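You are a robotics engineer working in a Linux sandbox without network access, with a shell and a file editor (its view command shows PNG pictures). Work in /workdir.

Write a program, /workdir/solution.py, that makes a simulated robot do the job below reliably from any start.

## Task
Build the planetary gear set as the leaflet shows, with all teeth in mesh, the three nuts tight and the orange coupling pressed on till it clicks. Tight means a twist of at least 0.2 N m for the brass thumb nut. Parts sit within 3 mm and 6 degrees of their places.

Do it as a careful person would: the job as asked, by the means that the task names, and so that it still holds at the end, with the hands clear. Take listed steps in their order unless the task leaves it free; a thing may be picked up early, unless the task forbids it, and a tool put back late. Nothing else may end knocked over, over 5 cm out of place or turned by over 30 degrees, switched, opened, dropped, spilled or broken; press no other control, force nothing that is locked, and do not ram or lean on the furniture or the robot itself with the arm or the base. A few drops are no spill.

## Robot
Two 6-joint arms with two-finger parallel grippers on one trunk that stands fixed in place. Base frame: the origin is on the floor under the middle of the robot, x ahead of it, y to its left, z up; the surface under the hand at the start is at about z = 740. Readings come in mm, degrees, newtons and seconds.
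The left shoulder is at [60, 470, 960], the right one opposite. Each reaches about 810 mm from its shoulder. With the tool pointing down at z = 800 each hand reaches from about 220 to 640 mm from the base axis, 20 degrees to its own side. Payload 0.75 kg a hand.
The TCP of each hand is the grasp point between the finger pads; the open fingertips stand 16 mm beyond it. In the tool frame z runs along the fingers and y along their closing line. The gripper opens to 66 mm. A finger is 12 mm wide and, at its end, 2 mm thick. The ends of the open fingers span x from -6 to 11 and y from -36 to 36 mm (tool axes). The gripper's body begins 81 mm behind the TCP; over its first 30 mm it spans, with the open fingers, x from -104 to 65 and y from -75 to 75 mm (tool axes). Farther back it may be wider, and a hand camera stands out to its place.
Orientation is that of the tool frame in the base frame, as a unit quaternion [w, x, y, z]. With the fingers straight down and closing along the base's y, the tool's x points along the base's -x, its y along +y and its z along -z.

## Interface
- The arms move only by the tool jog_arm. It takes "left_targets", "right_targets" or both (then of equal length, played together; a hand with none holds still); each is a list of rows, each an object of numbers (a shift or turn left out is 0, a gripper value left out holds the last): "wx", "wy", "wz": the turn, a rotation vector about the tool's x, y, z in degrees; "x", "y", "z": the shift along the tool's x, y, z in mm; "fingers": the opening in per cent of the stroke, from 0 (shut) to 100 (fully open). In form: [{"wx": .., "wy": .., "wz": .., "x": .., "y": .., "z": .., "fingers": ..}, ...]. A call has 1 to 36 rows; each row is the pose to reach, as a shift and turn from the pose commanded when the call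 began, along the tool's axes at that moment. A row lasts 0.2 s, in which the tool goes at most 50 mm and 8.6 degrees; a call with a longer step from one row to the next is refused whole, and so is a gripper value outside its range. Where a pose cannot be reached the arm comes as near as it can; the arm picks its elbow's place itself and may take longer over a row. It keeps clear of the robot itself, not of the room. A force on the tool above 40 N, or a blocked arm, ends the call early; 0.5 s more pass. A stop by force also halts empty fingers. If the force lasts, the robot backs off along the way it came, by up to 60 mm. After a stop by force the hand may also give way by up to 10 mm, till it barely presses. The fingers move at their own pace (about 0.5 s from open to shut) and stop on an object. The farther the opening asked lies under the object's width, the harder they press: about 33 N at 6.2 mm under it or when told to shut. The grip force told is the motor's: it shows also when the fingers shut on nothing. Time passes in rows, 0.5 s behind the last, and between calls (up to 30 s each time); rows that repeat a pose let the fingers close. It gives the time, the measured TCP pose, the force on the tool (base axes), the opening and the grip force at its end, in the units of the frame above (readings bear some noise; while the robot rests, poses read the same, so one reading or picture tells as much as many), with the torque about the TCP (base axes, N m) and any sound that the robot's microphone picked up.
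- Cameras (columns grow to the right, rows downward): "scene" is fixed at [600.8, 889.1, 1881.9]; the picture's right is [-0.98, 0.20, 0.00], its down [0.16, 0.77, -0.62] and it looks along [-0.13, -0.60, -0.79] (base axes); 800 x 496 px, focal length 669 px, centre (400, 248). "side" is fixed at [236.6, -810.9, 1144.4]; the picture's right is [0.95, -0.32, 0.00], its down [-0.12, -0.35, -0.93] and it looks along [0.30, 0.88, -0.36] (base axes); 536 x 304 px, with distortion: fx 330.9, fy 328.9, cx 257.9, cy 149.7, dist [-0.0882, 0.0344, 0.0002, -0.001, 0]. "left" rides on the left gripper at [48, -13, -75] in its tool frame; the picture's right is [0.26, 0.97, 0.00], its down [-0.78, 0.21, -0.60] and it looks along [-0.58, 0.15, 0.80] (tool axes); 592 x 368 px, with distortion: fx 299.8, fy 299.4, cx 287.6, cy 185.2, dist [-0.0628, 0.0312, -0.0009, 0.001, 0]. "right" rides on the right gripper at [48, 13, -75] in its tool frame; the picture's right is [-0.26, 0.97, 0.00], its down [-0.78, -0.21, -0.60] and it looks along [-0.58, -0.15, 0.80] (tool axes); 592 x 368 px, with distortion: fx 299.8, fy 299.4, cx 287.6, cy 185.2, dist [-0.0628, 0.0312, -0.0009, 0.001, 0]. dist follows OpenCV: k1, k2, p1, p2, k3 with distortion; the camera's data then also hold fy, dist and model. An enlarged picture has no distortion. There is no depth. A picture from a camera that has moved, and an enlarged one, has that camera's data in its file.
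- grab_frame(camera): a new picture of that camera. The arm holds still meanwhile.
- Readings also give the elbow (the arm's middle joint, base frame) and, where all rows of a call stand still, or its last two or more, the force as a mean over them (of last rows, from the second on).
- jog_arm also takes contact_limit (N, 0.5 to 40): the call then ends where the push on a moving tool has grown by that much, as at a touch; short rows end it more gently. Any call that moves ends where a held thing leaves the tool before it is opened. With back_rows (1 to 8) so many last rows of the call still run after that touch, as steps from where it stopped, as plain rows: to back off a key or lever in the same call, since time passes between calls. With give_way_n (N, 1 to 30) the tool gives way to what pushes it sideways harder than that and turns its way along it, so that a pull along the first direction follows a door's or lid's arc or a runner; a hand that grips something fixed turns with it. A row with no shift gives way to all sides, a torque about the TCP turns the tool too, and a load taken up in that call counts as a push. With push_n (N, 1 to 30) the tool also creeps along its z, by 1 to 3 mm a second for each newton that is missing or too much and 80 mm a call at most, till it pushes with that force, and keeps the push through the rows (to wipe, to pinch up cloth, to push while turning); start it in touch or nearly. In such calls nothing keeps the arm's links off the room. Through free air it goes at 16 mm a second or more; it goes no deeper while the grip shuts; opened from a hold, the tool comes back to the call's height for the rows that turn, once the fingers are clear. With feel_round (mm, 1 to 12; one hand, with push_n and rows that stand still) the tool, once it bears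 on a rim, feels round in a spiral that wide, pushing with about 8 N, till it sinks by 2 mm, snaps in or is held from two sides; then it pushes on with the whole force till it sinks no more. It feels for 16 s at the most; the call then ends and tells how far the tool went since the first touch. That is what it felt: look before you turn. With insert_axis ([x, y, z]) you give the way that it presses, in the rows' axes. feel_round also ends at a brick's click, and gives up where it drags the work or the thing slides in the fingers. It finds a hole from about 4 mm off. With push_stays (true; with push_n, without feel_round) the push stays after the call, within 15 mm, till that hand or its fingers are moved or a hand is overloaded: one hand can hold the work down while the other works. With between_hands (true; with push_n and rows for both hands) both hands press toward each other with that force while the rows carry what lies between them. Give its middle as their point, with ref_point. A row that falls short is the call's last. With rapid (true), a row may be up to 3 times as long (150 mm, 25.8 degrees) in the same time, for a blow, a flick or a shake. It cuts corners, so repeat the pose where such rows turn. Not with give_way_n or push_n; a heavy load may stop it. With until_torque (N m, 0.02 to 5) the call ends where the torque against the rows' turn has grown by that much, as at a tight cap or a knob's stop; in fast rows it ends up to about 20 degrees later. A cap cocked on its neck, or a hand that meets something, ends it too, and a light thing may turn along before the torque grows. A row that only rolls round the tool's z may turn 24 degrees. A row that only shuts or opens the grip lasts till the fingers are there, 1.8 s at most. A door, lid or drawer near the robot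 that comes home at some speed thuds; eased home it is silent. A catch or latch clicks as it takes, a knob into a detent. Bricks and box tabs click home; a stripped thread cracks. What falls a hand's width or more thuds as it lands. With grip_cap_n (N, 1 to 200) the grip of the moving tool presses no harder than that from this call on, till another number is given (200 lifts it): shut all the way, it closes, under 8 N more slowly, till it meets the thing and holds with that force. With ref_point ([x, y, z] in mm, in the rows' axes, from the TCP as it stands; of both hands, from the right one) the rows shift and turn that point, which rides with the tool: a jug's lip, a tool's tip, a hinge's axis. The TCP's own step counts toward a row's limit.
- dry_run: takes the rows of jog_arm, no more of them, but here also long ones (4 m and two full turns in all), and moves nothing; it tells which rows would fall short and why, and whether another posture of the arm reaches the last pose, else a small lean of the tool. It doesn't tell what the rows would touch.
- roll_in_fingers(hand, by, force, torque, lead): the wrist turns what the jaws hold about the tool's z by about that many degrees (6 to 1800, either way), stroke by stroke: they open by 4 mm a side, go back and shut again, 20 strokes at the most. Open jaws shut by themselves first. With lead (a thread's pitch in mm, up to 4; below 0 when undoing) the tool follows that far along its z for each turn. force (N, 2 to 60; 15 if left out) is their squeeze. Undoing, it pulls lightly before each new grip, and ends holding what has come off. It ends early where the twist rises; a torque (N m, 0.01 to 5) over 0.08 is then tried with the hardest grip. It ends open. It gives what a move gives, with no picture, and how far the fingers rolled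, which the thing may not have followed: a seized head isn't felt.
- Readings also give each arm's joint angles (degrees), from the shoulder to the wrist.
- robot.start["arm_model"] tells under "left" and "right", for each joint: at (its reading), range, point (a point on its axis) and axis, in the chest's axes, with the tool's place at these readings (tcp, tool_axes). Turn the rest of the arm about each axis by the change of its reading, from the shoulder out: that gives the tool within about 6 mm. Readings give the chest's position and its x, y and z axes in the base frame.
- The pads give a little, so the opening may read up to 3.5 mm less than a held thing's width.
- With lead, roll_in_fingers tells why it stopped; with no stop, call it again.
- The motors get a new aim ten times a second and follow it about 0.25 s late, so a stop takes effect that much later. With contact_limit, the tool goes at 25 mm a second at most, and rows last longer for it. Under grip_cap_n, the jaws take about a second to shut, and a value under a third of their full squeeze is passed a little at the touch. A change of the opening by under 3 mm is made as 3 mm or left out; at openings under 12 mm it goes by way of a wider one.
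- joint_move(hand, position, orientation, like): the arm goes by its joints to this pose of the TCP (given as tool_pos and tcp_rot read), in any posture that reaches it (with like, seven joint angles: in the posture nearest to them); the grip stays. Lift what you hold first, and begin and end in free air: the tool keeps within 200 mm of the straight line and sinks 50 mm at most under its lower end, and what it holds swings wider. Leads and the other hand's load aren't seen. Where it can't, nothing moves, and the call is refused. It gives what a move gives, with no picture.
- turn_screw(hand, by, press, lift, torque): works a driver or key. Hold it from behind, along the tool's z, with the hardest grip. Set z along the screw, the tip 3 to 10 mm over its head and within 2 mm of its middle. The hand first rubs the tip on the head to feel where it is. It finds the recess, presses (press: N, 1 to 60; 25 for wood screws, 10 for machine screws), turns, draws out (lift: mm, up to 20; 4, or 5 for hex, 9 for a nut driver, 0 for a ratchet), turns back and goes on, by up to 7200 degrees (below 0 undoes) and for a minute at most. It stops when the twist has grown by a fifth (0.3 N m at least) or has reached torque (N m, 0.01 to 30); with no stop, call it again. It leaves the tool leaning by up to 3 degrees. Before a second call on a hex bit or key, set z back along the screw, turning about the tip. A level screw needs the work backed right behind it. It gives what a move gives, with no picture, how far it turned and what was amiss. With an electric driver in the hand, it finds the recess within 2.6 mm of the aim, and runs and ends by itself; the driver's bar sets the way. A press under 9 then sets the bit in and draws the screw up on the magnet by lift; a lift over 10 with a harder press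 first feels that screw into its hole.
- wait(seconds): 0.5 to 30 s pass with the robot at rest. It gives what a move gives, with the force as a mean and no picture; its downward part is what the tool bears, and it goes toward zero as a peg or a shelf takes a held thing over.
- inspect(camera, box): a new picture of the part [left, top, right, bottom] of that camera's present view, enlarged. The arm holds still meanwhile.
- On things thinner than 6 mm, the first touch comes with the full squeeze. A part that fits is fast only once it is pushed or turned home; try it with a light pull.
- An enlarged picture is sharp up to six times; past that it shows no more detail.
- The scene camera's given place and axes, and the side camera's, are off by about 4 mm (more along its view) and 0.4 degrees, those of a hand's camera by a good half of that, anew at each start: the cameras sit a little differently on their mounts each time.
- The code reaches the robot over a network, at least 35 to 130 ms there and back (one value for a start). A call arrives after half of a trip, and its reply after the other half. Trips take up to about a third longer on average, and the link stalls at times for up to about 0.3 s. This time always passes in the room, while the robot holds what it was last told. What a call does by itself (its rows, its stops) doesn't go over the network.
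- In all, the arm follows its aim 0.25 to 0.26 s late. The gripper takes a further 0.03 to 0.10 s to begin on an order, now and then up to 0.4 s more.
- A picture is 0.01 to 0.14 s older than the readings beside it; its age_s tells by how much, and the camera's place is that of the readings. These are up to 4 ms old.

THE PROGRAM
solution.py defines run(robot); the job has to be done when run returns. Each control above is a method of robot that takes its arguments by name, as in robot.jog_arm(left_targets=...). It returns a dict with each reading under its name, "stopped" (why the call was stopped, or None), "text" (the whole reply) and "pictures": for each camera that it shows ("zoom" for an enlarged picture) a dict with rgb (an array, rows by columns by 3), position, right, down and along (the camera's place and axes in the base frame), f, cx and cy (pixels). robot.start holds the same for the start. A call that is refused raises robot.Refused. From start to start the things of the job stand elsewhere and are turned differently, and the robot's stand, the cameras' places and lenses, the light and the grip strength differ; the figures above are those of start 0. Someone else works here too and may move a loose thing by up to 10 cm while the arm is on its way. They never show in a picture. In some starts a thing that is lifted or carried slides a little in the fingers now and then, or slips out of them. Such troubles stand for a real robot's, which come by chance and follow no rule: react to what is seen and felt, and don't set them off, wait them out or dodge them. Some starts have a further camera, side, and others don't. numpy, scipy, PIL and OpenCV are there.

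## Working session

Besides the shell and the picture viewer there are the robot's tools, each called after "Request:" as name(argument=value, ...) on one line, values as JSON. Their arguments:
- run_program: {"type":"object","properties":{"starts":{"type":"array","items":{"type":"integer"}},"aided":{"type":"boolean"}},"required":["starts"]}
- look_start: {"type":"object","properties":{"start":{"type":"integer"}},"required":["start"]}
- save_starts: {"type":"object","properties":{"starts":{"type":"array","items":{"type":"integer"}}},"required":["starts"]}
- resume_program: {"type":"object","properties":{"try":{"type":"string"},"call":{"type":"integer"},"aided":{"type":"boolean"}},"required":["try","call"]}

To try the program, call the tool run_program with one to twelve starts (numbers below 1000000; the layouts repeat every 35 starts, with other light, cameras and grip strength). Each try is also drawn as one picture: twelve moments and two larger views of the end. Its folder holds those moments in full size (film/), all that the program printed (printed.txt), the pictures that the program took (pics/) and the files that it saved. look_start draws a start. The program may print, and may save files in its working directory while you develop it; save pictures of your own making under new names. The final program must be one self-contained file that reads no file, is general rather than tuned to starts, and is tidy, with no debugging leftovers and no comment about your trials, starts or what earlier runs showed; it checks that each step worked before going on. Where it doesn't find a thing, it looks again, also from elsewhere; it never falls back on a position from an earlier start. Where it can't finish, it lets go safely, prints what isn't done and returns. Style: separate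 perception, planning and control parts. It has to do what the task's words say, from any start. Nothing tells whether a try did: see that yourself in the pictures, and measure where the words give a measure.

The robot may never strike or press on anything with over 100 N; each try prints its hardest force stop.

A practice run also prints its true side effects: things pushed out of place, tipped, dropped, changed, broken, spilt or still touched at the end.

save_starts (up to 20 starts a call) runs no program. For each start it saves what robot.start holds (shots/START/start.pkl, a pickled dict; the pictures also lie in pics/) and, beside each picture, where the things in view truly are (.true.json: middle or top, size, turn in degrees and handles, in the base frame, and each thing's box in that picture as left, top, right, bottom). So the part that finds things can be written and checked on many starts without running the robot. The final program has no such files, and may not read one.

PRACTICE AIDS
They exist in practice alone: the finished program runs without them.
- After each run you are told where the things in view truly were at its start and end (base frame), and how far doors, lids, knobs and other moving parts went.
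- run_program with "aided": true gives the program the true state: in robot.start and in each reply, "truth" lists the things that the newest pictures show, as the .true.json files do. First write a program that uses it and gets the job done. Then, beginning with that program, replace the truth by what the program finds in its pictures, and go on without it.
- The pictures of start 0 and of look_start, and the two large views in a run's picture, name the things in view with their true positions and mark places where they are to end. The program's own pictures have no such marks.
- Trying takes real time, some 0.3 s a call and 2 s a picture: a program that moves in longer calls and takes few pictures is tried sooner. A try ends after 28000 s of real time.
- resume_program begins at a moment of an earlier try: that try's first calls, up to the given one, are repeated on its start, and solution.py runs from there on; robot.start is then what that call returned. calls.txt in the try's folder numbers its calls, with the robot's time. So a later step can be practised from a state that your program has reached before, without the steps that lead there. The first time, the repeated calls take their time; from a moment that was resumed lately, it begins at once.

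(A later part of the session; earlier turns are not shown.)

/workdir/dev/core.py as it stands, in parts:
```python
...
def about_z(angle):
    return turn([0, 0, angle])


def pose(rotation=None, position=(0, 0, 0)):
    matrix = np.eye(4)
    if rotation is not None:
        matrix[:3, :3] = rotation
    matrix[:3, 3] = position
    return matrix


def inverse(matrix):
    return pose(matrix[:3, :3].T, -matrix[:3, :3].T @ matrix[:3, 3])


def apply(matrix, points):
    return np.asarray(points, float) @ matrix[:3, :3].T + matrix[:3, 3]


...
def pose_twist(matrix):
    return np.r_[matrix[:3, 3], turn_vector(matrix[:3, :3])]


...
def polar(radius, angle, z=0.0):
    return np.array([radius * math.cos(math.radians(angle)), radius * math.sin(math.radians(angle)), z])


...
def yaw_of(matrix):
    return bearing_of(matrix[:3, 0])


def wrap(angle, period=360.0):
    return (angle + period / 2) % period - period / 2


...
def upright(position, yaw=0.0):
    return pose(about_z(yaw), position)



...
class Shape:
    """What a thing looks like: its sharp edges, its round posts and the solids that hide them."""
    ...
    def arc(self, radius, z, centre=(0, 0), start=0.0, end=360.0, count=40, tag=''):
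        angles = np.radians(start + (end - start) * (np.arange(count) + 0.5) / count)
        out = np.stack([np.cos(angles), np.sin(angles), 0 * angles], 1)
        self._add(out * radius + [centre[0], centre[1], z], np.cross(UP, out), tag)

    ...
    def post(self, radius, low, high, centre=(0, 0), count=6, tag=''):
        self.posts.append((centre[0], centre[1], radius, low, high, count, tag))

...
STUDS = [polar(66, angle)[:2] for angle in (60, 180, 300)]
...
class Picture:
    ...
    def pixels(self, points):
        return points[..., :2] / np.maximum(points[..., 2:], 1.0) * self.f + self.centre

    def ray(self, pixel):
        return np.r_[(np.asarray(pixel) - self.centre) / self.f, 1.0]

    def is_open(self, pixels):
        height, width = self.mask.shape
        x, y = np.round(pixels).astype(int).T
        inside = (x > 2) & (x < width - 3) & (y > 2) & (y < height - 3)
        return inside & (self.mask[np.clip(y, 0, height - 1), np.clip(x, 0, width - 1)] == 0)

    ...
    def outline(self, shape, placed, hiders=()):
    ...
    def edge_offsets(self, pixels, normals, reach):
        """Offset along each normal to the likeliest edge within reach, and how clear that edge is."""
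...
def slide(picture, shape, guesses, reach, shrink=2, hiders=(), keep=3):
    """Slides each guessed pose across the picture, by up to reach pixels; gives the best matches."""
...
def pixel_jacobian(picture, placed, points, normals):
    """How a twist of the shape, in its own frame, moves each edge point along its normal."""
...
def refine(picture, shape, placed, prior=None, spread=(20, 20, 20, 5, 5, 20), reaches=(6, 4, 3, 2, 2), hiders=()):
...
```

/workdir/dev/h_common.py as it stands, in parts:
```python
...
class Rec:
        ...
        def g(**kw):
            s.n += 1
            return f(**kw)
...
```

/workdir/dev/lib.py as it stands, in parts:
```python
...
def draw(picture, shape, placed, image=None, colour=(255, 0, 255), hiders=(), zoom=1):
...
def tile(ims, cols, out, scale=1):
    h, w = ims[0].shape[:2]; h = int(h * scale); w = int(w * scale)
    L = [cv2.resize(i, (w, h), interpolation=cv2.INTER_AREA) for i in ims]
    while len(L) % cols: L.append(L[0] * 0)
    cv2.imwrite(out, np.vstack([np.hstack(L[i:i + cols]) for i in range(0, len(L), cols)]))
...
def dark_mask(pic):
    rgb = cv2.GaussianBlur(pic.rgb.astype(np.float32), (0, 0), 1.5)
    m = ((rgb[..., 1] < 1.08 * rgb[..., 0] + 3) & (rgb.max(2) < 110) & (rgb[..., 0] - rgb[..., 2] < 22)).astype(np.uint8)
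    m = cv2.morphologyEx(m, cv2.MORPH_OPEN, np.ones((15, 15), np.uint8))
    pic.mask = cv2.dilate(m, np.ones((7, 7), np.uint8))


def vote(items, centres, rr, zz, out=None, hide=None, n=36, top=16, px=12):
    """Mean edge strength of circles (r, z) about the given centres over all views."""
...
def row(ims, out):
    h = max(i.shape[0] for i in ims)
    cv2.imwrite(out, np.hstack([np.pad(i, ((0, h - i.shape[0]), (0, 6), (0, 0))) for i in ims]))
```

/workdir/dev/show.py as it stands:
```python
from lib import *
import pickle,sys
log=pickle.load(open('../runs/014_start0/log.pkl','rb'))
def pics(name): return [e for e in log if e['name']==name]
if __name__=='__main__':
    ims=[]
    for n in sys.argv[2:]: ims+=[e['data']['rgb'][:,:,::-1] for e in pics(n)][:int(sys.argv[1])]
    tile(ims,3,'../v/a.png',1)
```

View /workdir/v/a.png

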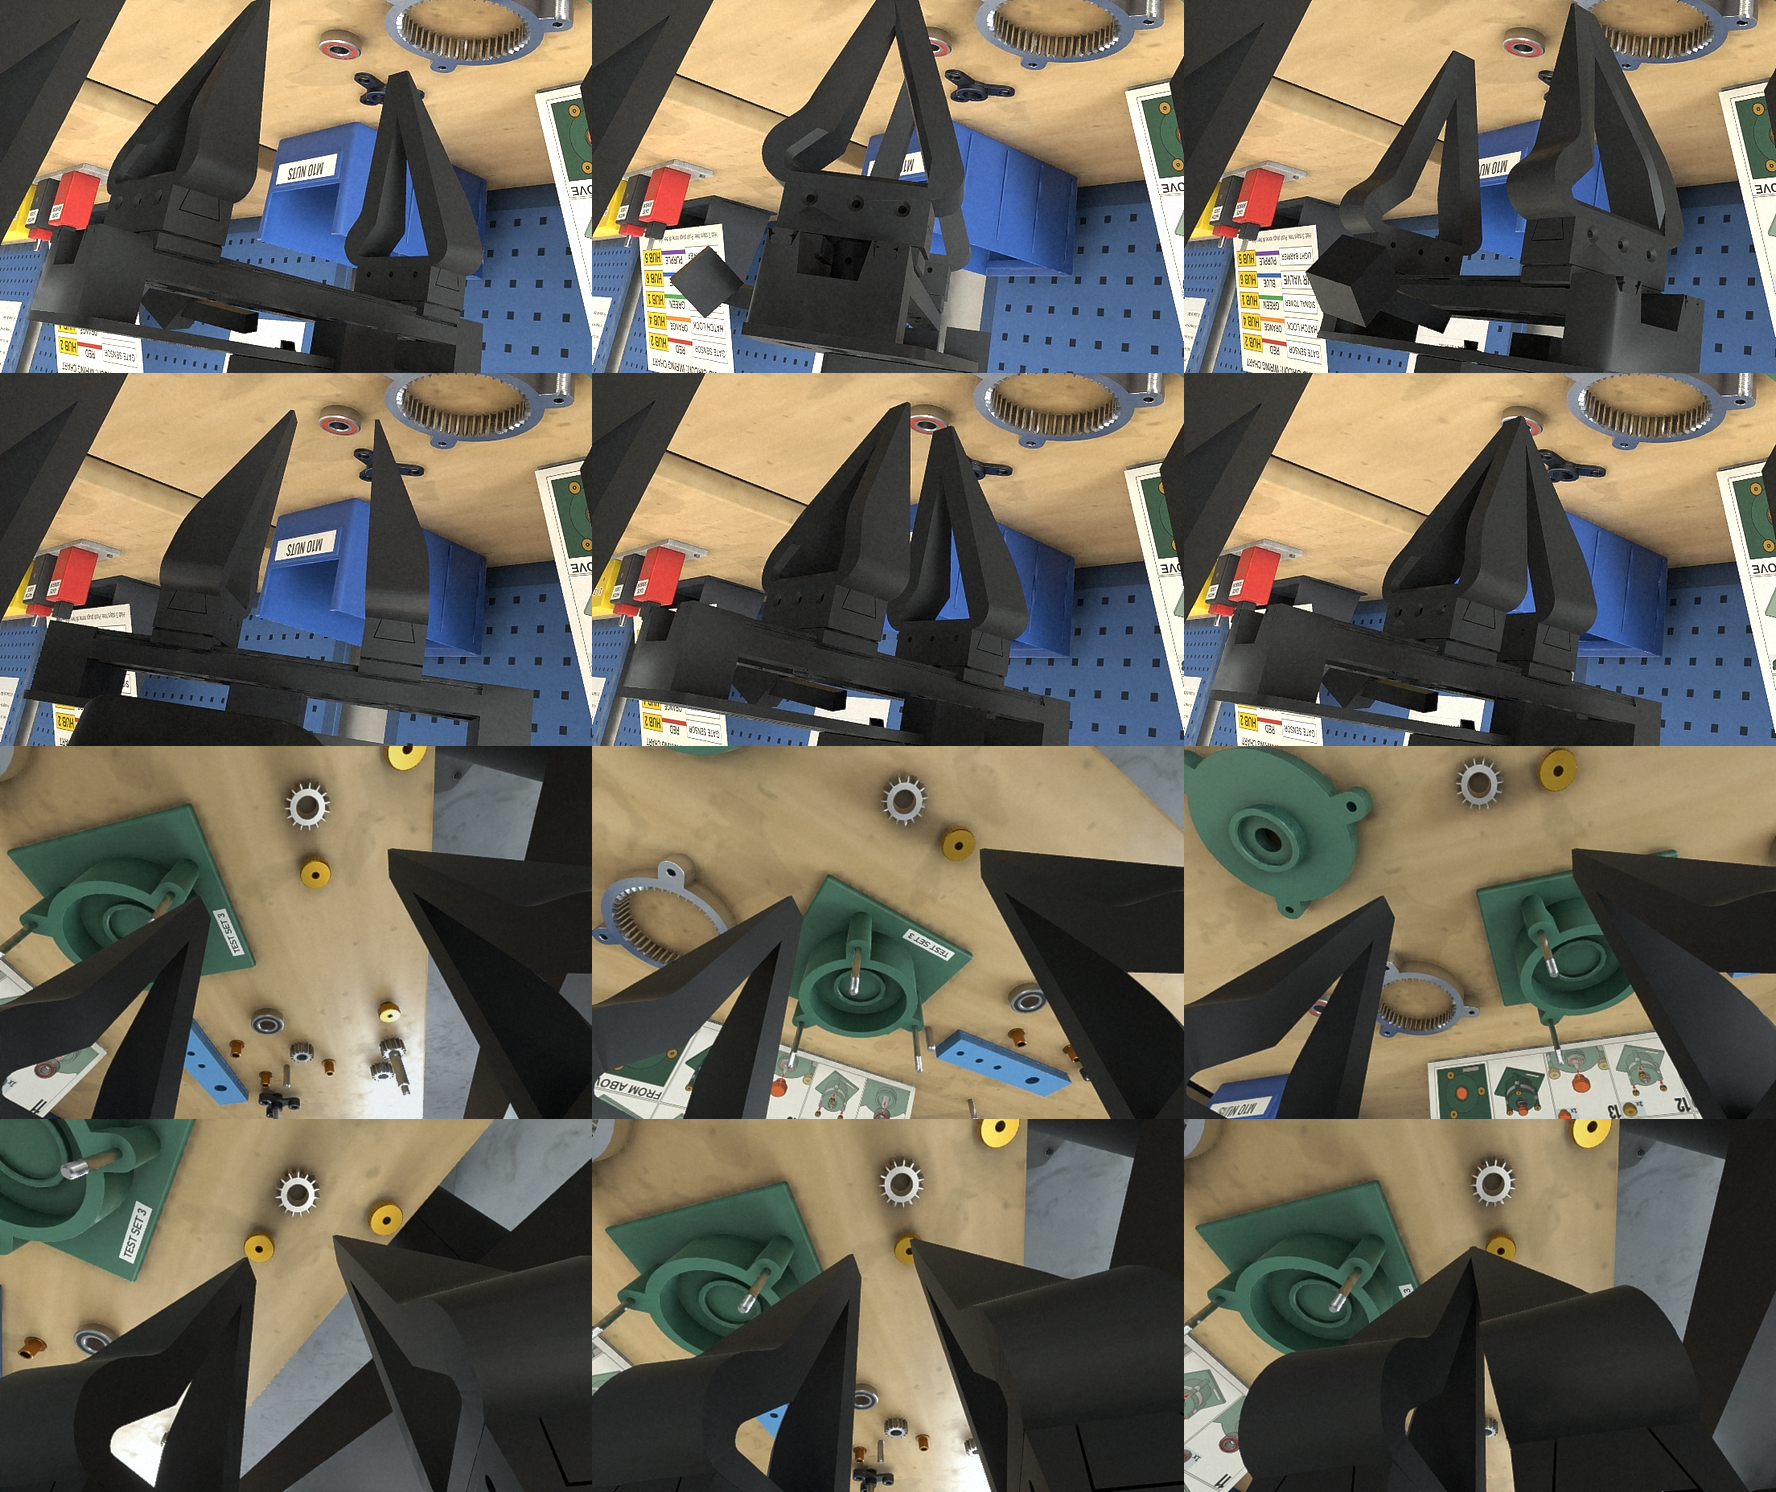

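```bash
cd /workdir/dev; cat > t.py <<'EOF'
from show import *
from scipy.optimize import minimize
from scipy.ndimage import binary_fill_holes
def finger(p):
    tz,tx0,tx1,tt, z1,x0,x1,y0,y1, z2,a0,a1,b1=p
    P=[(x,y,tz) for x in (tx0,tx1) for y in (0,tt)]+[(x,y,z1) for x in (x0,x1) for y in (y0,y1)]+[(x,y,z2) for x in (a0,a1) for y in (y0,b1)]+[(x,y,-75) for x in (a0+5,a1-5) for y in (y0,b1)]
    return np.array(P,float)
V=[]
for e,f in zip(pics('own'),pics('fingers')):
    for k in (e,f):
        pic=Picture(k['data']); g=cv2.GaussianBlur(pic.rgb.astype(np.float32),(0,0),1); d=(g.max(2)<95)&(g.max(2)-g.min(2)<22)
        d=binary_fill_holes(np.pad(d,((0,1),(0,0)),constant_values=0))[:-1]
        V.append((pic,inverse(k['cam'])@k['guess'],f['width'],d,k is f)); 
    print(f['width'])
def hull(pic,X,P):
    c=apply(X,P); u=pic.pixels(c[c[:,2]>5]); return cv2.convexHull(np.clip(u*16,-3e5,3e5).astype(np.int32))
def sil(pic,X,w,P):
    m=np.zeros(pic.mask.shape,np.uint8)
    for s in (1,-1): cv2.fillConvexPoly(m,hull(pic,X,(P+[0,w/2,0])*[1,s,1]),255,cv2.LINE_AA,4)
    return m
p0=np.array([16,-3,5,1,-42,-20,25,3,22,-54,-24,29,24.])
roi=[]
for pic,X,w,d,o in V:
    m=cv2.dilate(sil(pic,X,w,finger(p0)),np.ones((41,41),np.uint8))>0
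    if o: m&=sil(pic,X,w,np.array([(x,y,z) for x in(-35,40) for y in (-5,35) for z in (25,-45)],float))>0
    roi.append(m)
def loss(p): return sum(((sil(pic,X,w,finger(p))/255.)*np.where(d,-1,0.6)*m).sum() for (pic,X,w,d,o),m in zip(V,roi))
r=minimize(loss,p0,method='Powell',options=dict(maxfev=900,xtol=0.1),bounds=[(v-9,v+9) for v in p0]); print(r.x)
ims=[]
for pic,X,w,d,o in V:
    im=pic.rgb[:,:,::-1].copy()
    for s in (1,-1): cv2.polylines(im,[hull(pic,X,(finger(r.x)+[0,w/2,0])*[1,s,1])],True,(255,0,255),1,cv2.LINE_AA,4)
    ims.append(im)
tile([ims[i] for i in (1,3,7,0,6,10)],3,'../v/a.png')
EOF
OMP_NUM_THREADS=1 python t.py
```

```text
65.9
65.9
65.9
30.1
19.8
0.0
[ 16.18  -1.14   6.43   0.45 -39.08 -21.68  18.59   7.58  25.16 -53.76 -27.05  28.55  26.59]
```

View /workdir/v/a.png

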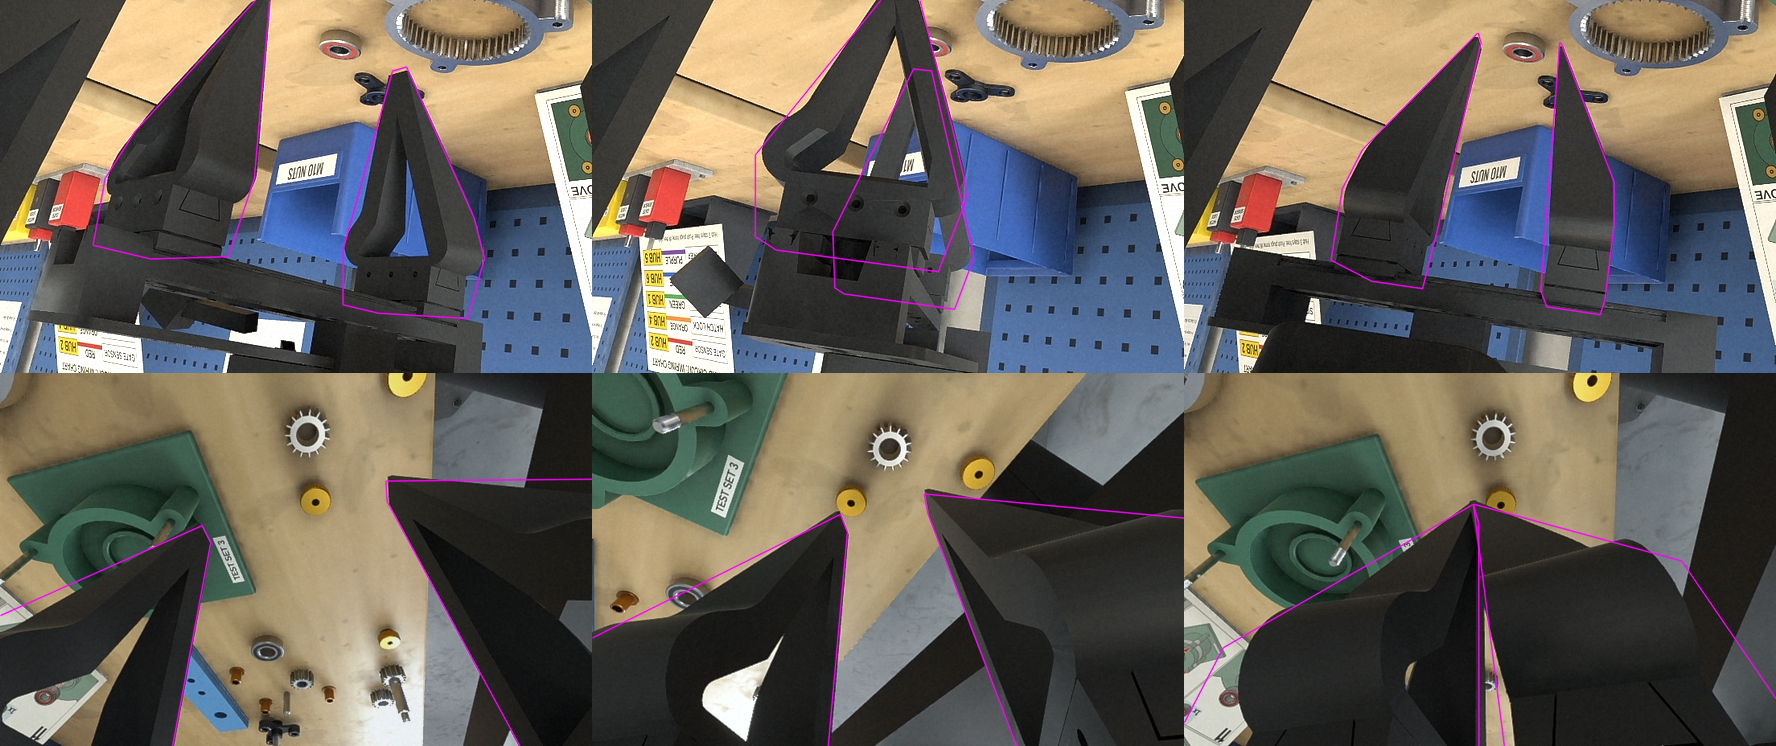

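```bash
cd /workdir/dev; python - <<'EOF'
from show import *
ims=[]
for n in 'bearing carrier pin bush planet sun nut ring top small coupling cover'.split():
    p=pics(n)
    for e in (p[0],p[-3] if len(p)>3 else p[1]):
        im=e['data']['rgb'][:,:,::-1]; ims.append(im[:,112:480] if n not in('ring','cover') else im[:,112:480])
tile(ims,6,'../v/a.png',0.9)
EOF
```

```text
(no output)
```

View /workdir/v/a.png

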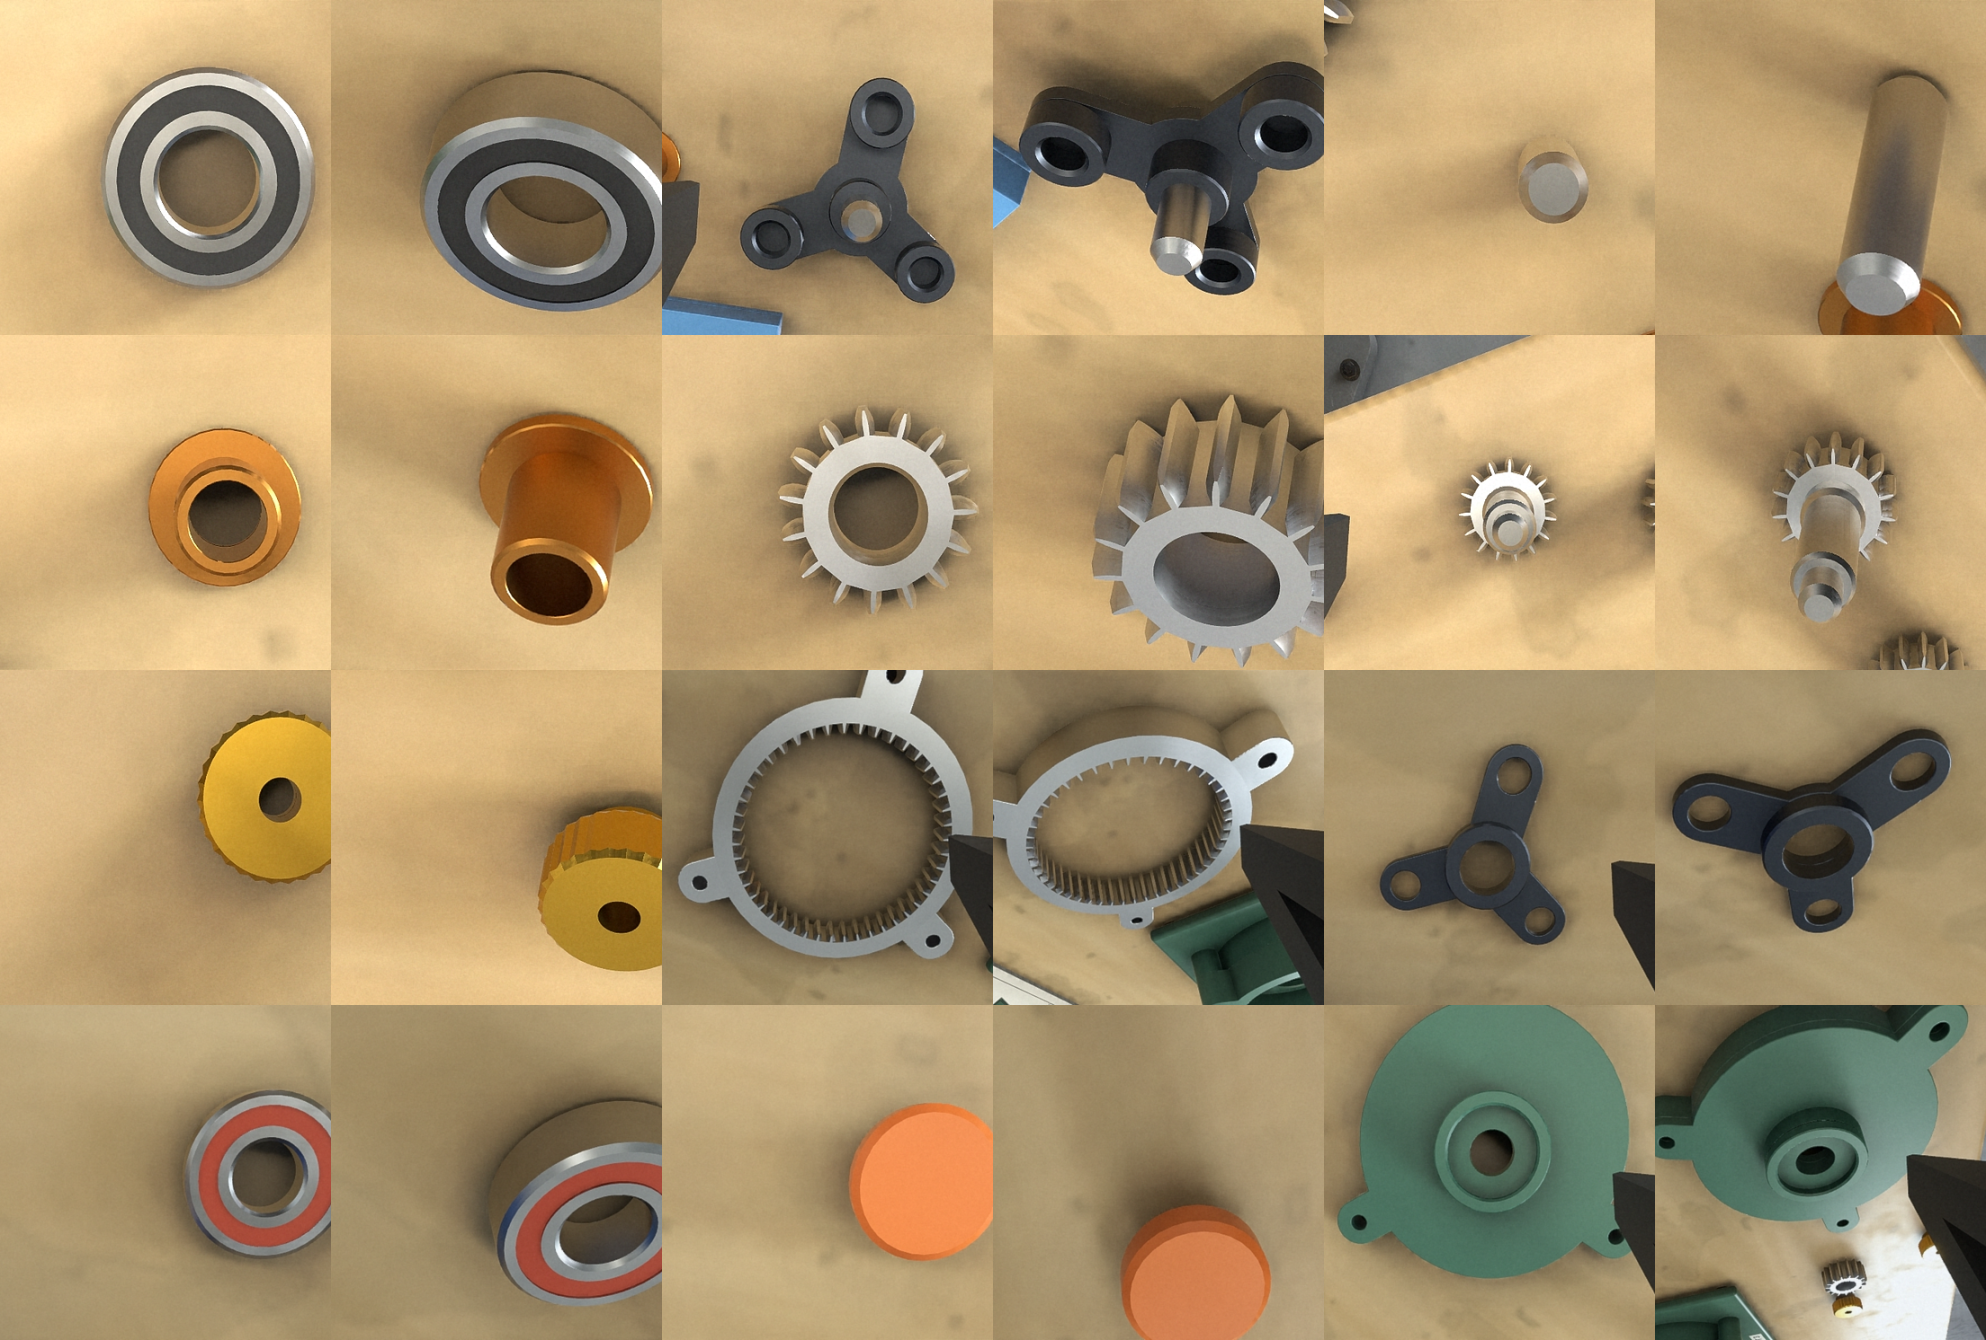

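```bash
cd /workdir/dev; cat > meas.py <<'EOF'
from show import *
def mk(name):
    def make(d):
        s=Shape()
        for k in d:
            if k[0]=='r' and k[1:].isdigit(): s.arc(d[k],d[Z[name][k]],count=40)
        if name in('carrier','top'):
            for a in (0,120,240):
                c=polar(d['R'],a+d.get('a',0)); s.arc(d['hole'],d['zb'],c,count=14); s.arc(d['boss'],d['zb'],c,a-90,a+90,count=14)
        if name in ('ring','cover'):
            s=Shape()
            for a in (60,180,300):
                c=polar(d['R'],a); s.arc(d['hole'],d['z'],c,count=12); s.arc(d['ear'],d['z'],c,a-90,a+90,count=12); s.arc(d['out'],d['z'],start=a+12,end=a+108,count=20)
            if name=='cover': s.arc(d['b0'],d['zb']); s.arc(d['b1'],d['zb'])
        if 'post' in d: s.post(d['post'],*POST[name],count=10)
        return s
    return make
Z=dict(bearing=dict(r1='z',r2='z'),small=dict(r1='z',r2='z'),pin=dict(r1='z'),bush=dict(r1='z',r2='zf'),planet=dict(r1='z',r2='z'),sun=dict(r1='z',r2='zt'),nut=dict(r1='z',r2='z'),coupling=dict(r1='z'),carrier=dict(r1='z'),top=dict(r1='z',r2='z'),ring={},cover={})
POST=dict(pin=(3,29),bush=(4,15),sun=(30,55),carrier=(33,41))
D=dict(bearing=dict(r1=17.5,r2=13.5,z=12),small=dict(r1=13,r2=9.5,z=10),pin=dict(r1=3.5,z=33,post=5),bush=dict(r1=5.2,z=17,r2=11,zf=1.5,post=7),planet=dict(r1=7.3,r2=12.3,z=15),
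 sun=dict(r1=12.3,z=15,r2=3,zt=71),nut=dict(r1=3,r2=12,z=14),coupling=dict(r1=14,z=26),carrier=dict(r1=2.8,z=44,R=30,hole=5.5,boss=8.5,zb=23),top=dict(r1=8,r2=12,z=9.5,R=30,hole=5.2,boss=8,zb=5),
 ring=dict(R=66,hole=3.5,ear=10,out=56,z=18),cover=dict(R=66,hole=3.5,ear=10,out=56,z=20,b0=17,b1=21,zb=32))
def solve(name):
    make=mk(name); d=dict(D[name]); E=pics(name); P=E[0]['guess']; sym=name not in('carrier','top','ring','cover')
    it=[]; sh=make(d)
    for e in E:
        pic=Picture(e['data']); C=inverse(e['cam'])
        if name not in('carrier','top','bearing'): dark_mask(pic)
        yaws=[0] if sym else range(0,120,4)
        m=slide(pic,sh,[C@P@pose(about_z(a)) for a in yaws],pic.f*0.08,shrink=4)
        X=max((refine(pic,sh,p,spread=(5,5,3,.1,.1,5),reaches=(12,10,8,6,4,3)) for _,p in m),key=lambda r:r[1])[0]; it.append([pic,X,C])
    W=np.array([(inverse(C)@X) for _,X,C in it]); ys=np.array([yaw_of(w) for w in W]); ys=ys[0]+wrap(ys-ys[0],120)
    P=upright([*np.median(W[:,:2,3],0),740],0 if sym else np.median(ys))
    for i in it:
        w=inverse(i[2])@i[1]; i[1]=i[2]@P
    free=list(d); sp=np.array([.5,.5,.35,.1,.1,.15])
    for rd,reach in enumerate((14,12,10,8,6,5,4,3,3,2,2,2)):
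        sh=make(d); alts=[make({**d,k:d[k]+.01}) for k in free]; n=len(free)+3; H=np.eye(n)*.3; g=np.zeros(n); sc=[]
        for i in it:
            pic=i[0]; i[1],s,_,_=refine(pic,sh,i[1],prior=i[2]@P,spread=sp,reaches=(reach,)); sc.append(s)
            pts,pix,nrm,seen=pic.outline(sh,i[1]); seen&=pic.is_open(pix); off,cl=pic.edge_offsets(pix[seen],nrm[seen],reach)
            J=pixel_jacobian(pic,i[1],pts[seen],nrm[seen]); Dm=np.stack([((pic.outline(a,i[1])[1]-pix)[seen]*nrm[seen]).sum(1)/.01 for a in alts],1); Dm=np.hstack([Dm,J[:,[0,1,5]]])
            w=cl/(1+(off/(.6*reach))**2)**2; dr=pose_twist(inverse(i[2]@P)@i[1]); S=np.diag(sp**-2.)
            A=J.T@(J*w[:,None])+S; B=J.T@(Dm*w[:,None]); H+=Dm.T@(Dm*w[:,None])-B.T@np.linalg.solve(A,B); g+=Dm.T@(w*off)-B.T@np.linalg.solve(A,J.T@(w*off)-S@dr)
        st=np.clip(np.linalg.solve(H,g),-1.5,1.5)
        for k,s in zip(free,st): d[k]+=float(s)
        P=P@upright([st[-3],st[-2],0],0 if sym else st[-1])
    print(name,{k:round(v,2) for k,v in d.items()},'score',np.array(sc),'at',P[:2,3],'yaw %.1f'%yaw_of(P))
    return it,make(d)
if __name__=='__main__':
    ims=[];res={}
    for n in D:
        it,sh=solve(n); res[n]=[i[1] for i in it]; ims.append(draw(it[-2][0],sh,it[-2][1]))
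    pickle.dump(res,open('meas.pkl','wb')); tile(ims,4,'../v/a.png',0.7)
EOF
OMP_NUM_THREADS=1 python meas.py
```

```text
bearing {'r1': 17.84, 'r2': 13.32, 'z': 11.67} score [0.99 0.99 0.99 0.99 0.99] at [432.86 237.72] yaw 0.0
small {'r1': 12.21, 'r2': 9.49, 'z': 12.49} score [0.29 0.29 0.27 0.19 0.26] at [ 512.32 -261.51] yaw 0.0
pin {'r1': 3.6, 'z': 32.51, 'post': 4.97} score [0.85 0.86 0.85 0.84 0.75] at [437.83 359.23] yaw 0.0
bush {'r1': 5.27, 'z': 16.72, 'r2': 11.0, 'zf': 1.23, 'post': 7.22} score [0.78 0.76 0.79 0.8  0.73] at [373.46 366.25] yaw 0.0
planet {'r1': 8.25, 'r2': 12.41, 'z': 14.9} score [0.91 0.84 0.71 0.82 0.89] at [404.58 315.76] yaw 0.0
sun {'r1': 12.46, 'z': 14.72, 'r2': 3.12, 'zt': 70.43} score [0.9  0.78 0.88] at [278.81 335.93] yaw 0.0
nut {'r1': 2.87, 'r2': 11.84, 'z': 14.19} score [0.17 0.17 0.16 0.11 0.14] at [280.93 244.15] yaw 0.0
coupling {'r1': 13.83, 'z': 30.69} score [0.07 0.2  0.1 ] at [ 295.72 -352.74] yaw 0.0
carrier {'r1': 3.99, 'z': 43.8, 'R': 29.97, 'hole': 5.14, 'boss': 10.05, 'zb': 21.99} score [0.87 0.83 0.63 0.69 0.88] at [478.25 450.79] yaw -62.9
top {'r1': 8.14, 'r2': 12.54, 'z': 6.35, 'R': 30.44, 'hole': 5.34, 'boss': 7.45, 'zb': 1.98} score [0.31 0.32 0.3  0.3  0.28] at [ 600.53 -303.13] yaw 168.0
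ring {'R': 65.82, 'hole': 3.26, 'ear': 9.89, 'out': 55.95, 'z': 17.51} score [0.94 0.93 0.88 0.89 0.92] at [ 525.96 -139.32] yaw 125.9
cover {'R': 66.11, 'hole': 3.37, 'ear': 9.86, 'out': 55.9, 'z': 18.74, 'b0': 17.79, 'b1': 22.78, 'zb': 31.04} score [0.76 0.79 0.79 0.8  0.8 ] at [ 313.38 -167.71] yaw 33.8
```

```bash
cd /workdir/dev; cat > t.py <<'EOF'
from meas import *
import meas
for e in log:
    e['cam'][2,3]+=0.35
    if e['name']=='small': e['guess']=upright([515,-273,740])
D['small']=dict(r1=13.5,r2=9.5,z=10)
# coarse: colour centroids
def centroid(name,test,h):
    out=[]
    for e in pics(name):
        pic=Picture(e['data']); r=pic.rgb.astype(float); m=test(r); n,l,st,c=cv2.connectedComponentsWithStats(m.astype(np.uint8)); k=1+st[1:,4].argmax()
        d=e['cam'][:3,:3]@pic.ray(c[k]); out.append(e['cam'][:3,3]+d*(740+h-e['cam'][2,3])/d[2]); 
    print(name,np.array(out)[:,:2].ravel(),'area r',math.sqrt(st[k,4]/3.14)/pic.f*np.linalg.norm(out[-1]-e['cam'][:3,3])); return np.median(out,0)
for n,t,h in(('small',lambda r:r[...,0]>1.8*r[...,1],10),('coupling',lambda r:r[...,0]>1.6*r[...,1],24),('nut',lambda r:r[...,1]>2.2*r[...,2],11)):
    c=centroid(n,t,h)
    for e in pics(n): e['guess']=upright([c[0],c[1],740])
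D['coupling']=dict(r1=15.5,z=28); D['nut']=dict(r1=3.2,r2=13.5,z=14); D['top']=dict(r1=8.2,r2=13,z=9.5,R=30,hole=5.3,boss=8.5,zb=4.5); D['planet']['r1']=7.5
meas.dark_mask=lambda p:None
ims=[];res={}
for n in D:
    it,sh=solve(n); res[n]=it
R=dict(bearing=(24,14),small=(20,14),pin=(8,35),bush=(13,20),planet=(19,18),sun=(15,73),nut=(16,18),coupling=(20,33),carrier=(17,46),top=(16,12),ring=(58,20),cover=(26,34))
for n,(r,z) in R.items():
    print(n,end=' '); ims.append(vote(res[n],[(0,0)],np.arange(40 if n=='ring' else 1,r,0.15),np.arange(-1,z,0.15),top=9,px=10))
    cv2.putText(ims[-1],n,(20,30),0,0.5,(0,255,0))
for n,c,rr,zz in(('carrier',[polar(30,a) for a in (0,120,240)],np.arange(2,12,.15),np.arange(5,26,.15)),('top',[polar(30,a) for a in (0,120,240)],np.arange(2,12,.15),np.arange(-1,8,.15)),('ring',STUDS,np.arange(1,12,.15),np.arange(-1,21,.15))):
    print(n,end=' '); ims.append(vote(res[n],c,rr,zz,top=5,px=10))
row(ims,'../v/a.png')
EOF
OMP_NUM_THREADS=1 python t.py
```

```text
small [ 508.48 -255.97  508.42 -257.23  508.19 -256.5   508.64 -254.97  509.24 -256.67] area r 10.505116784490202
coupling [ 294.08 -341.33  294.06 -344.79  294.85 -340.96] area r 20.76410544713992
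nut [281.27 250.14 278.91 248.8  279.24 250.39 280.8  251.4  280.8  250.06] area r 14.013779080758658
bearing {'r1': 17.84, 'r2': 13.32, 'z': 12.02} score [0.99 0.98 0.99 0.99 0.99] at [432.86 237.72] yaw 0.0
small {'r1': 12.63, 'r2': 8.79, 'z': 10.02} score [0.27 0.29 0.32 0.33 0.28] at [ 507.45 -256.95] yaw 0.0
pin {'r1': 3.61, 'z': 32.86, 'post': 4.97} score [0.85 0.85 0.84 0.83 0.76] at [437.83 359.22] yaw 0.0
bush {'r1': 5.28, 'z': 17.07, 'r2': 11.0, 'zf': 1.59, 'post': 7.22} score [0.79 0.76 0.77 0.82 0.74] at [373.46 366.26] yaw 0.0
planet {'r1': 8.25, 'r2': 12.41, 'z': 15.24} score [0.91 0.85 0.81 0.84 0.89] at [404.59 315.75] yaw 0.0
sun {'r1': 12.46, 'z': 15.06, 'r2': 3.12, 'zt': 70.79} score [0.9  0.79 0.87] at [278.81 335.93] yaw 0.0
nut {'r1': 3.33, 'r2': 12.0, 'z': 15.01} score [0.98 0.96 0.91 0.94 0.98] at [281.05 250.28] yaw 0.0
coupling {'r1': 16.73, 'z': 29.01} score [0.84 0.86 0.25] at [ 294.51 -341.88] yaw 0.0
carrier {'r1': 4.0, 'z': 44.14, 'R': 29.97, 'hole': 5.14, 'boss': 10.04, 'zb': 22.34} score [0.86 0.85 0.62 0.71 0.87] at [478.25 450.78] yaw 177.1
top {'r1': 9.54, 'r2': 15.05, 'z': 8.53, 'R': 30.05, 'hole': 5.46, 'boss': 9.38, 'zb': 3.09} score [0.73 0.75 0.73 0.8  0.82] at [ 600.65 -301.14] yaw 168.1
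ring {'R': 65.88, 'hole': 3.31, 'ear': 9.86, 'out': 55.94, 'z': 17.85} score [0.9  0.85 0.85 0.73 0.87] at [ 525.95 -139.31] yaw 5.9
cover {'R': 66.11, 'hole': 3.37, 'ear': 9.87, 'out': 55.91, 'z': 19.09, 'b0': 17.8, 'b1': 22.8, 'zb': 31.39} score [0.72 0.78 0.78 0.8  0.8 ] at [ 313.38 -167.71] yaw -86.2
bearing (r13.30 z12.05 0.60) (r17.80 z12.05 0.59) (r10.75 z12.05 0.52) (r19.90 z12.05 0.42) (r20.95 z11.00 0.42) (r10.00 z11.15 0.40) (r9.85 z0.95 0.28) (r10.15 z-0.10 0.19) (r20.95 z0.95 0.17)
small (r8.65 z10.40 0.13) (r12.70 z10.10 0.11) (r16.45 z10.55 0.11) (r6.40 z10.40 0.09) (r15.40 z12.65 0.09) (r6.40 z11.90 0.09) (r5.20 z6.80 0.08) (r9.25 z12.95 0.08) (r15.55 z11.75 0.08)
pin (r5.05 z30.80 0.41) (r3.55 z32.90 0.40) (r4.90 z1.55 0.13) (r5.05 z21.95 0.09) (r5.05 z2.75 0.08) (r4.60 z34.10 0.08) (r5.05 z7.55 0.08) (r4.30 z0.65 0.08) (r5.05 z5.00 0.08)
bush (r7.15 z16.70 0.45) (r11.05 z1.70 0.38) (r5.35 z17.15 0.36) (r5.35 z1.70 0.17) (r7.30 z2.60 0.17) (r11.05 z0.20 0.15) (r7.00 z15.05 0.11) (r7.30 z4.25 0.11) (r6.85 z19.10 0.11)
planet (r8.20 z15.20 0.49) (r12.40 z15.20 0.41) (r7.45 z1.70 0.21) (r7.30 z12.50 0.15) (r7.45 z13.40 0.14) (r7.60 z14.45 0.11) (r7.30 z10.85 0.11) (r7.15 z4.85 0.10) (r7.00 z6.95 0.08)
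sun (r3.10 z70.85 0.47) (r4.60 z68.60 0.42) (r7.30 z58.40 0.39) (r12.40 z15.05 0.38) (r6.40 z59.75 0.34) (r8.50 z21.05 0.30) (r8.35 z20.30 0.30) (r7.30 z22.70 0.24) (r7.15 z21.80 0.24)
nut (r3.40 z15.05 0.52) (r11.95 z14.90 0.50) (r12.70 z14.15 0.23) (r3.25 z0.80 0.13) (r3.40 z0.05 0.12) (r2.65 z7.10 0.11) (r11.95 z17.15 0.11) (r2.80 z6.50 0.11) (r13.15 z6.95 0.11)
coupling (r16.75 z29.00 0.33) (r18.70 z27.05 0.20) (r18.70 z17.00 0.11) (r16.15 z23.45 0.09) (r18.85 z18.20 0.09) (r19.00 z20.60 0.09) (r15.85 z32.30 0.09) (r17.05 z32.90 0.08) (r19.15 z24.65 0.08)
carrier (r4.00 z44.15 0.42) (r5.95 z41.00 0.42) (r9.40 z24.95 0.33) (r10.15 z24.65 0.28) (r9.40 z23.90 0.26) (r10.00 z15.20 0.24) (r5.95 z25.10 0.16) (r15.85 z15.35 0.15) (r9.70 z13.70 0.14)
top (r14.20 z8.75 0.34) (r15.10 z8.30 0.34) (r9.55 z8.60 0.32) (r9.40 z0.20 0.20) (r14.80 z3.65 0.16) (r14.80 z2.60 0.12) (r1.15 z11.90 0.11) (r8.65 z3.80 0.11) (r14.35 z1.10 0.11)
ring (r47.35 z17.90 0.43) (r55.90 z17.90 0.37) (r43.75 z12.80 0.12) (r43.60 z13.55 0.12) (r43.60 z11.00 0.11) (r43.60 z16.10 0.10) (r43.75 z6.95 0.10) (r43.60 z8.00 0.10) (r43.60 z9.95 0.10)
cover (r8.95 z27.20 0.48) (r22.90 z31.70 0.32) (r17.80 z31.25 0.32) (r18.70 z32.60 0.31) (r23.05 z19.40 0.20) (r17.50 z28.40 0.20) (r17.20 z29.15 0.19) (r8.80 z14.75 0.18) (r19.30 z26.90 0.15)
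carrier (r6.20 z23.15 0.50) (r5.15 z22.10 0.48) (r10.10 z22.70 0.44) (r5.00 z16.40 0.22) (r4.70 z18.50 0.14)
top (r5.45 z3.05 0.31) (r9.50 z3.05 0.21) (r5.00 z0.50 0.18) (r5.45 z-0.25 0.17) (r9.50 z-0.40 0.12)
ring (r3.40 z17.60 0.44) (r9.85 z17.60 0.20) (r2.05 z8.45 0.08) (r2.20 z20.30 0.08) (r1.30 z13.25 0.08)
```

View /workdir/v/a.png

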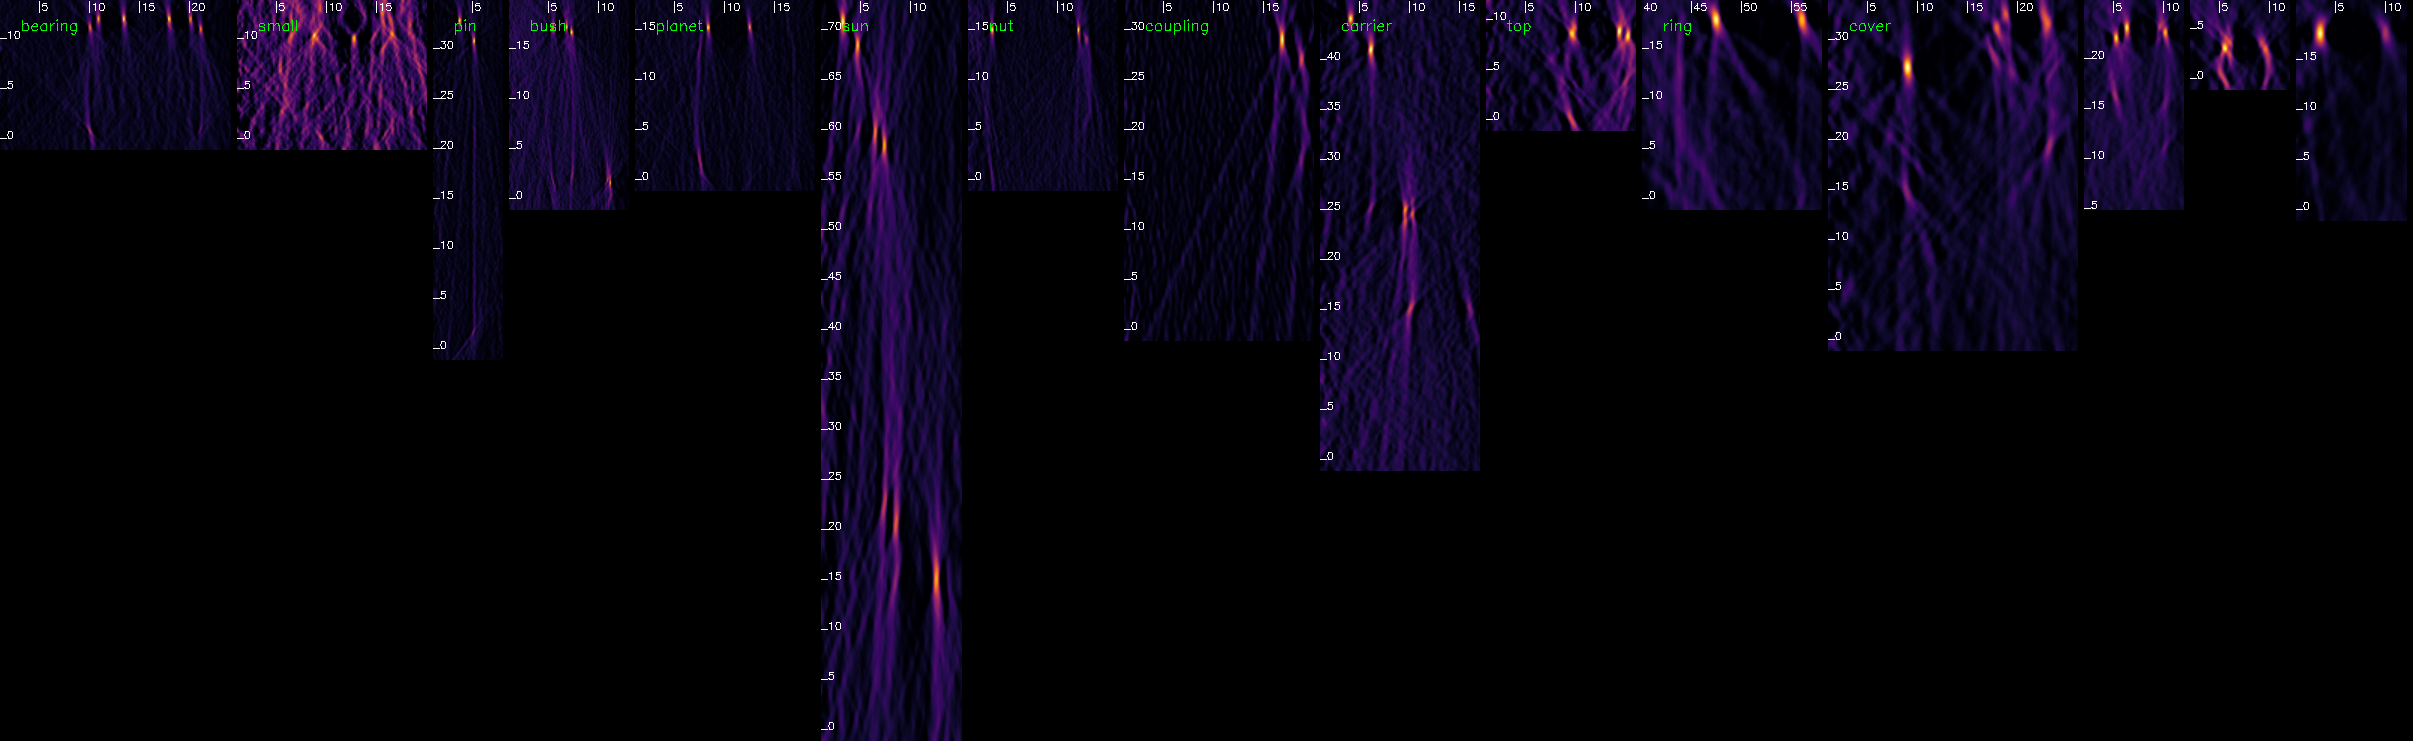

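```bash
cd /workdir/dev; cat > t.py <<'EOF'
from meas import *
import meas
for e in log:
    e['cam'][2,3]+=0.35
    if e['name']=='small': e['guess']=upright([508.5,-256.5,740])
D['small']=dict(r1=14.6,r2=10.3,z=11)
meas.dark_mask=lambda p:None
it,sh=solve('small'); vote(it,[(0,0)],np.arange(1,20,0.15),np.arange(-1,14,0.15),top=9,px=10)
# tooth phase of the ring, knurl of the nut
it,sh=solve('ring'); pic,X,_=it[0]; a=np.arange(0,360,0.25); u=pic.pixels(apply(X,np.array([polar(45.5,k,18) for k in a]))).astype(np.float32)
v=cv2.remap(pic.tone[...,2],u[None],None,cv2.INTER_LINEAR)[0]; F=np.fft.rfft(v); print('ring',30+np.abs(F[30:60]).argmax(),-np.degrees(np.angle(F[45]))/45, yaw_of(inverse(it[0][2])@X))
for n in('planet','sun'):
  it,sh=solve(n); pic,X,C=it[0]; u=pic.pixels(apply(X,np.array([polar(14.5,k,15.1) for k in a]))).astype(np.float32)
  v=cv2.remap(pic.tone[...,2],u[None],None,cv2.INTER_LINEAR)[0]; F=np.fft.rfft(v); print(n,8+np.abs(F[8:25]).argmax(),-np.degrees(np.angle(F[15]))/15,yaw_of(inverse(C)@X))
EOF
OMP_NUM_THREADS=1 python t.py
```

```text
small {'r1': 14.61, 'r2': 10.54, 'z': 10.79} score [0.97 0.99 0.97 0.98 0.97] at [ 508.89 -255.98] yaw 0.0
(r14.65 z10.85 0.45) (r8.20 z10.85 0.44) (r16.45 z10.70 0.43) (r10.60 z10.85 0.42) (r17.50 z9.80 0.41) (r7.45 z9.95 0.34) (r7.30 z0.80 0.24) (r7.00 z3.05 0.14) (r17.35 z7.85 0.12)
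ring {'R': 65.88, 'hole': 3.31, 'ear': 9.86, 'out': 55.94, 'z': 17.85} score [0.9  0.85 0.85 0.73 0.87] at [ 525.95 -139.31] yaw 5.9
ring 45 -3.8237684 5.881562825746319
planet {'r1': 8.25, 'r2': 12.41, 'z': 15.24} score [0.91 0.85 0.81 0.84 0.89] at [404.58 315.75] yaw 0.0
planet 15 8.88603 1.5134998915613478e-08
sun {'r1': 12.46, 'z': 15.06, 'r2': 3.12, 'zt': 70.79} score [0.9  0.79 0.87] at [278.81 335.93] yaw 0.0
sun 15 -9.086565 -2.2536515222066835e-06
```

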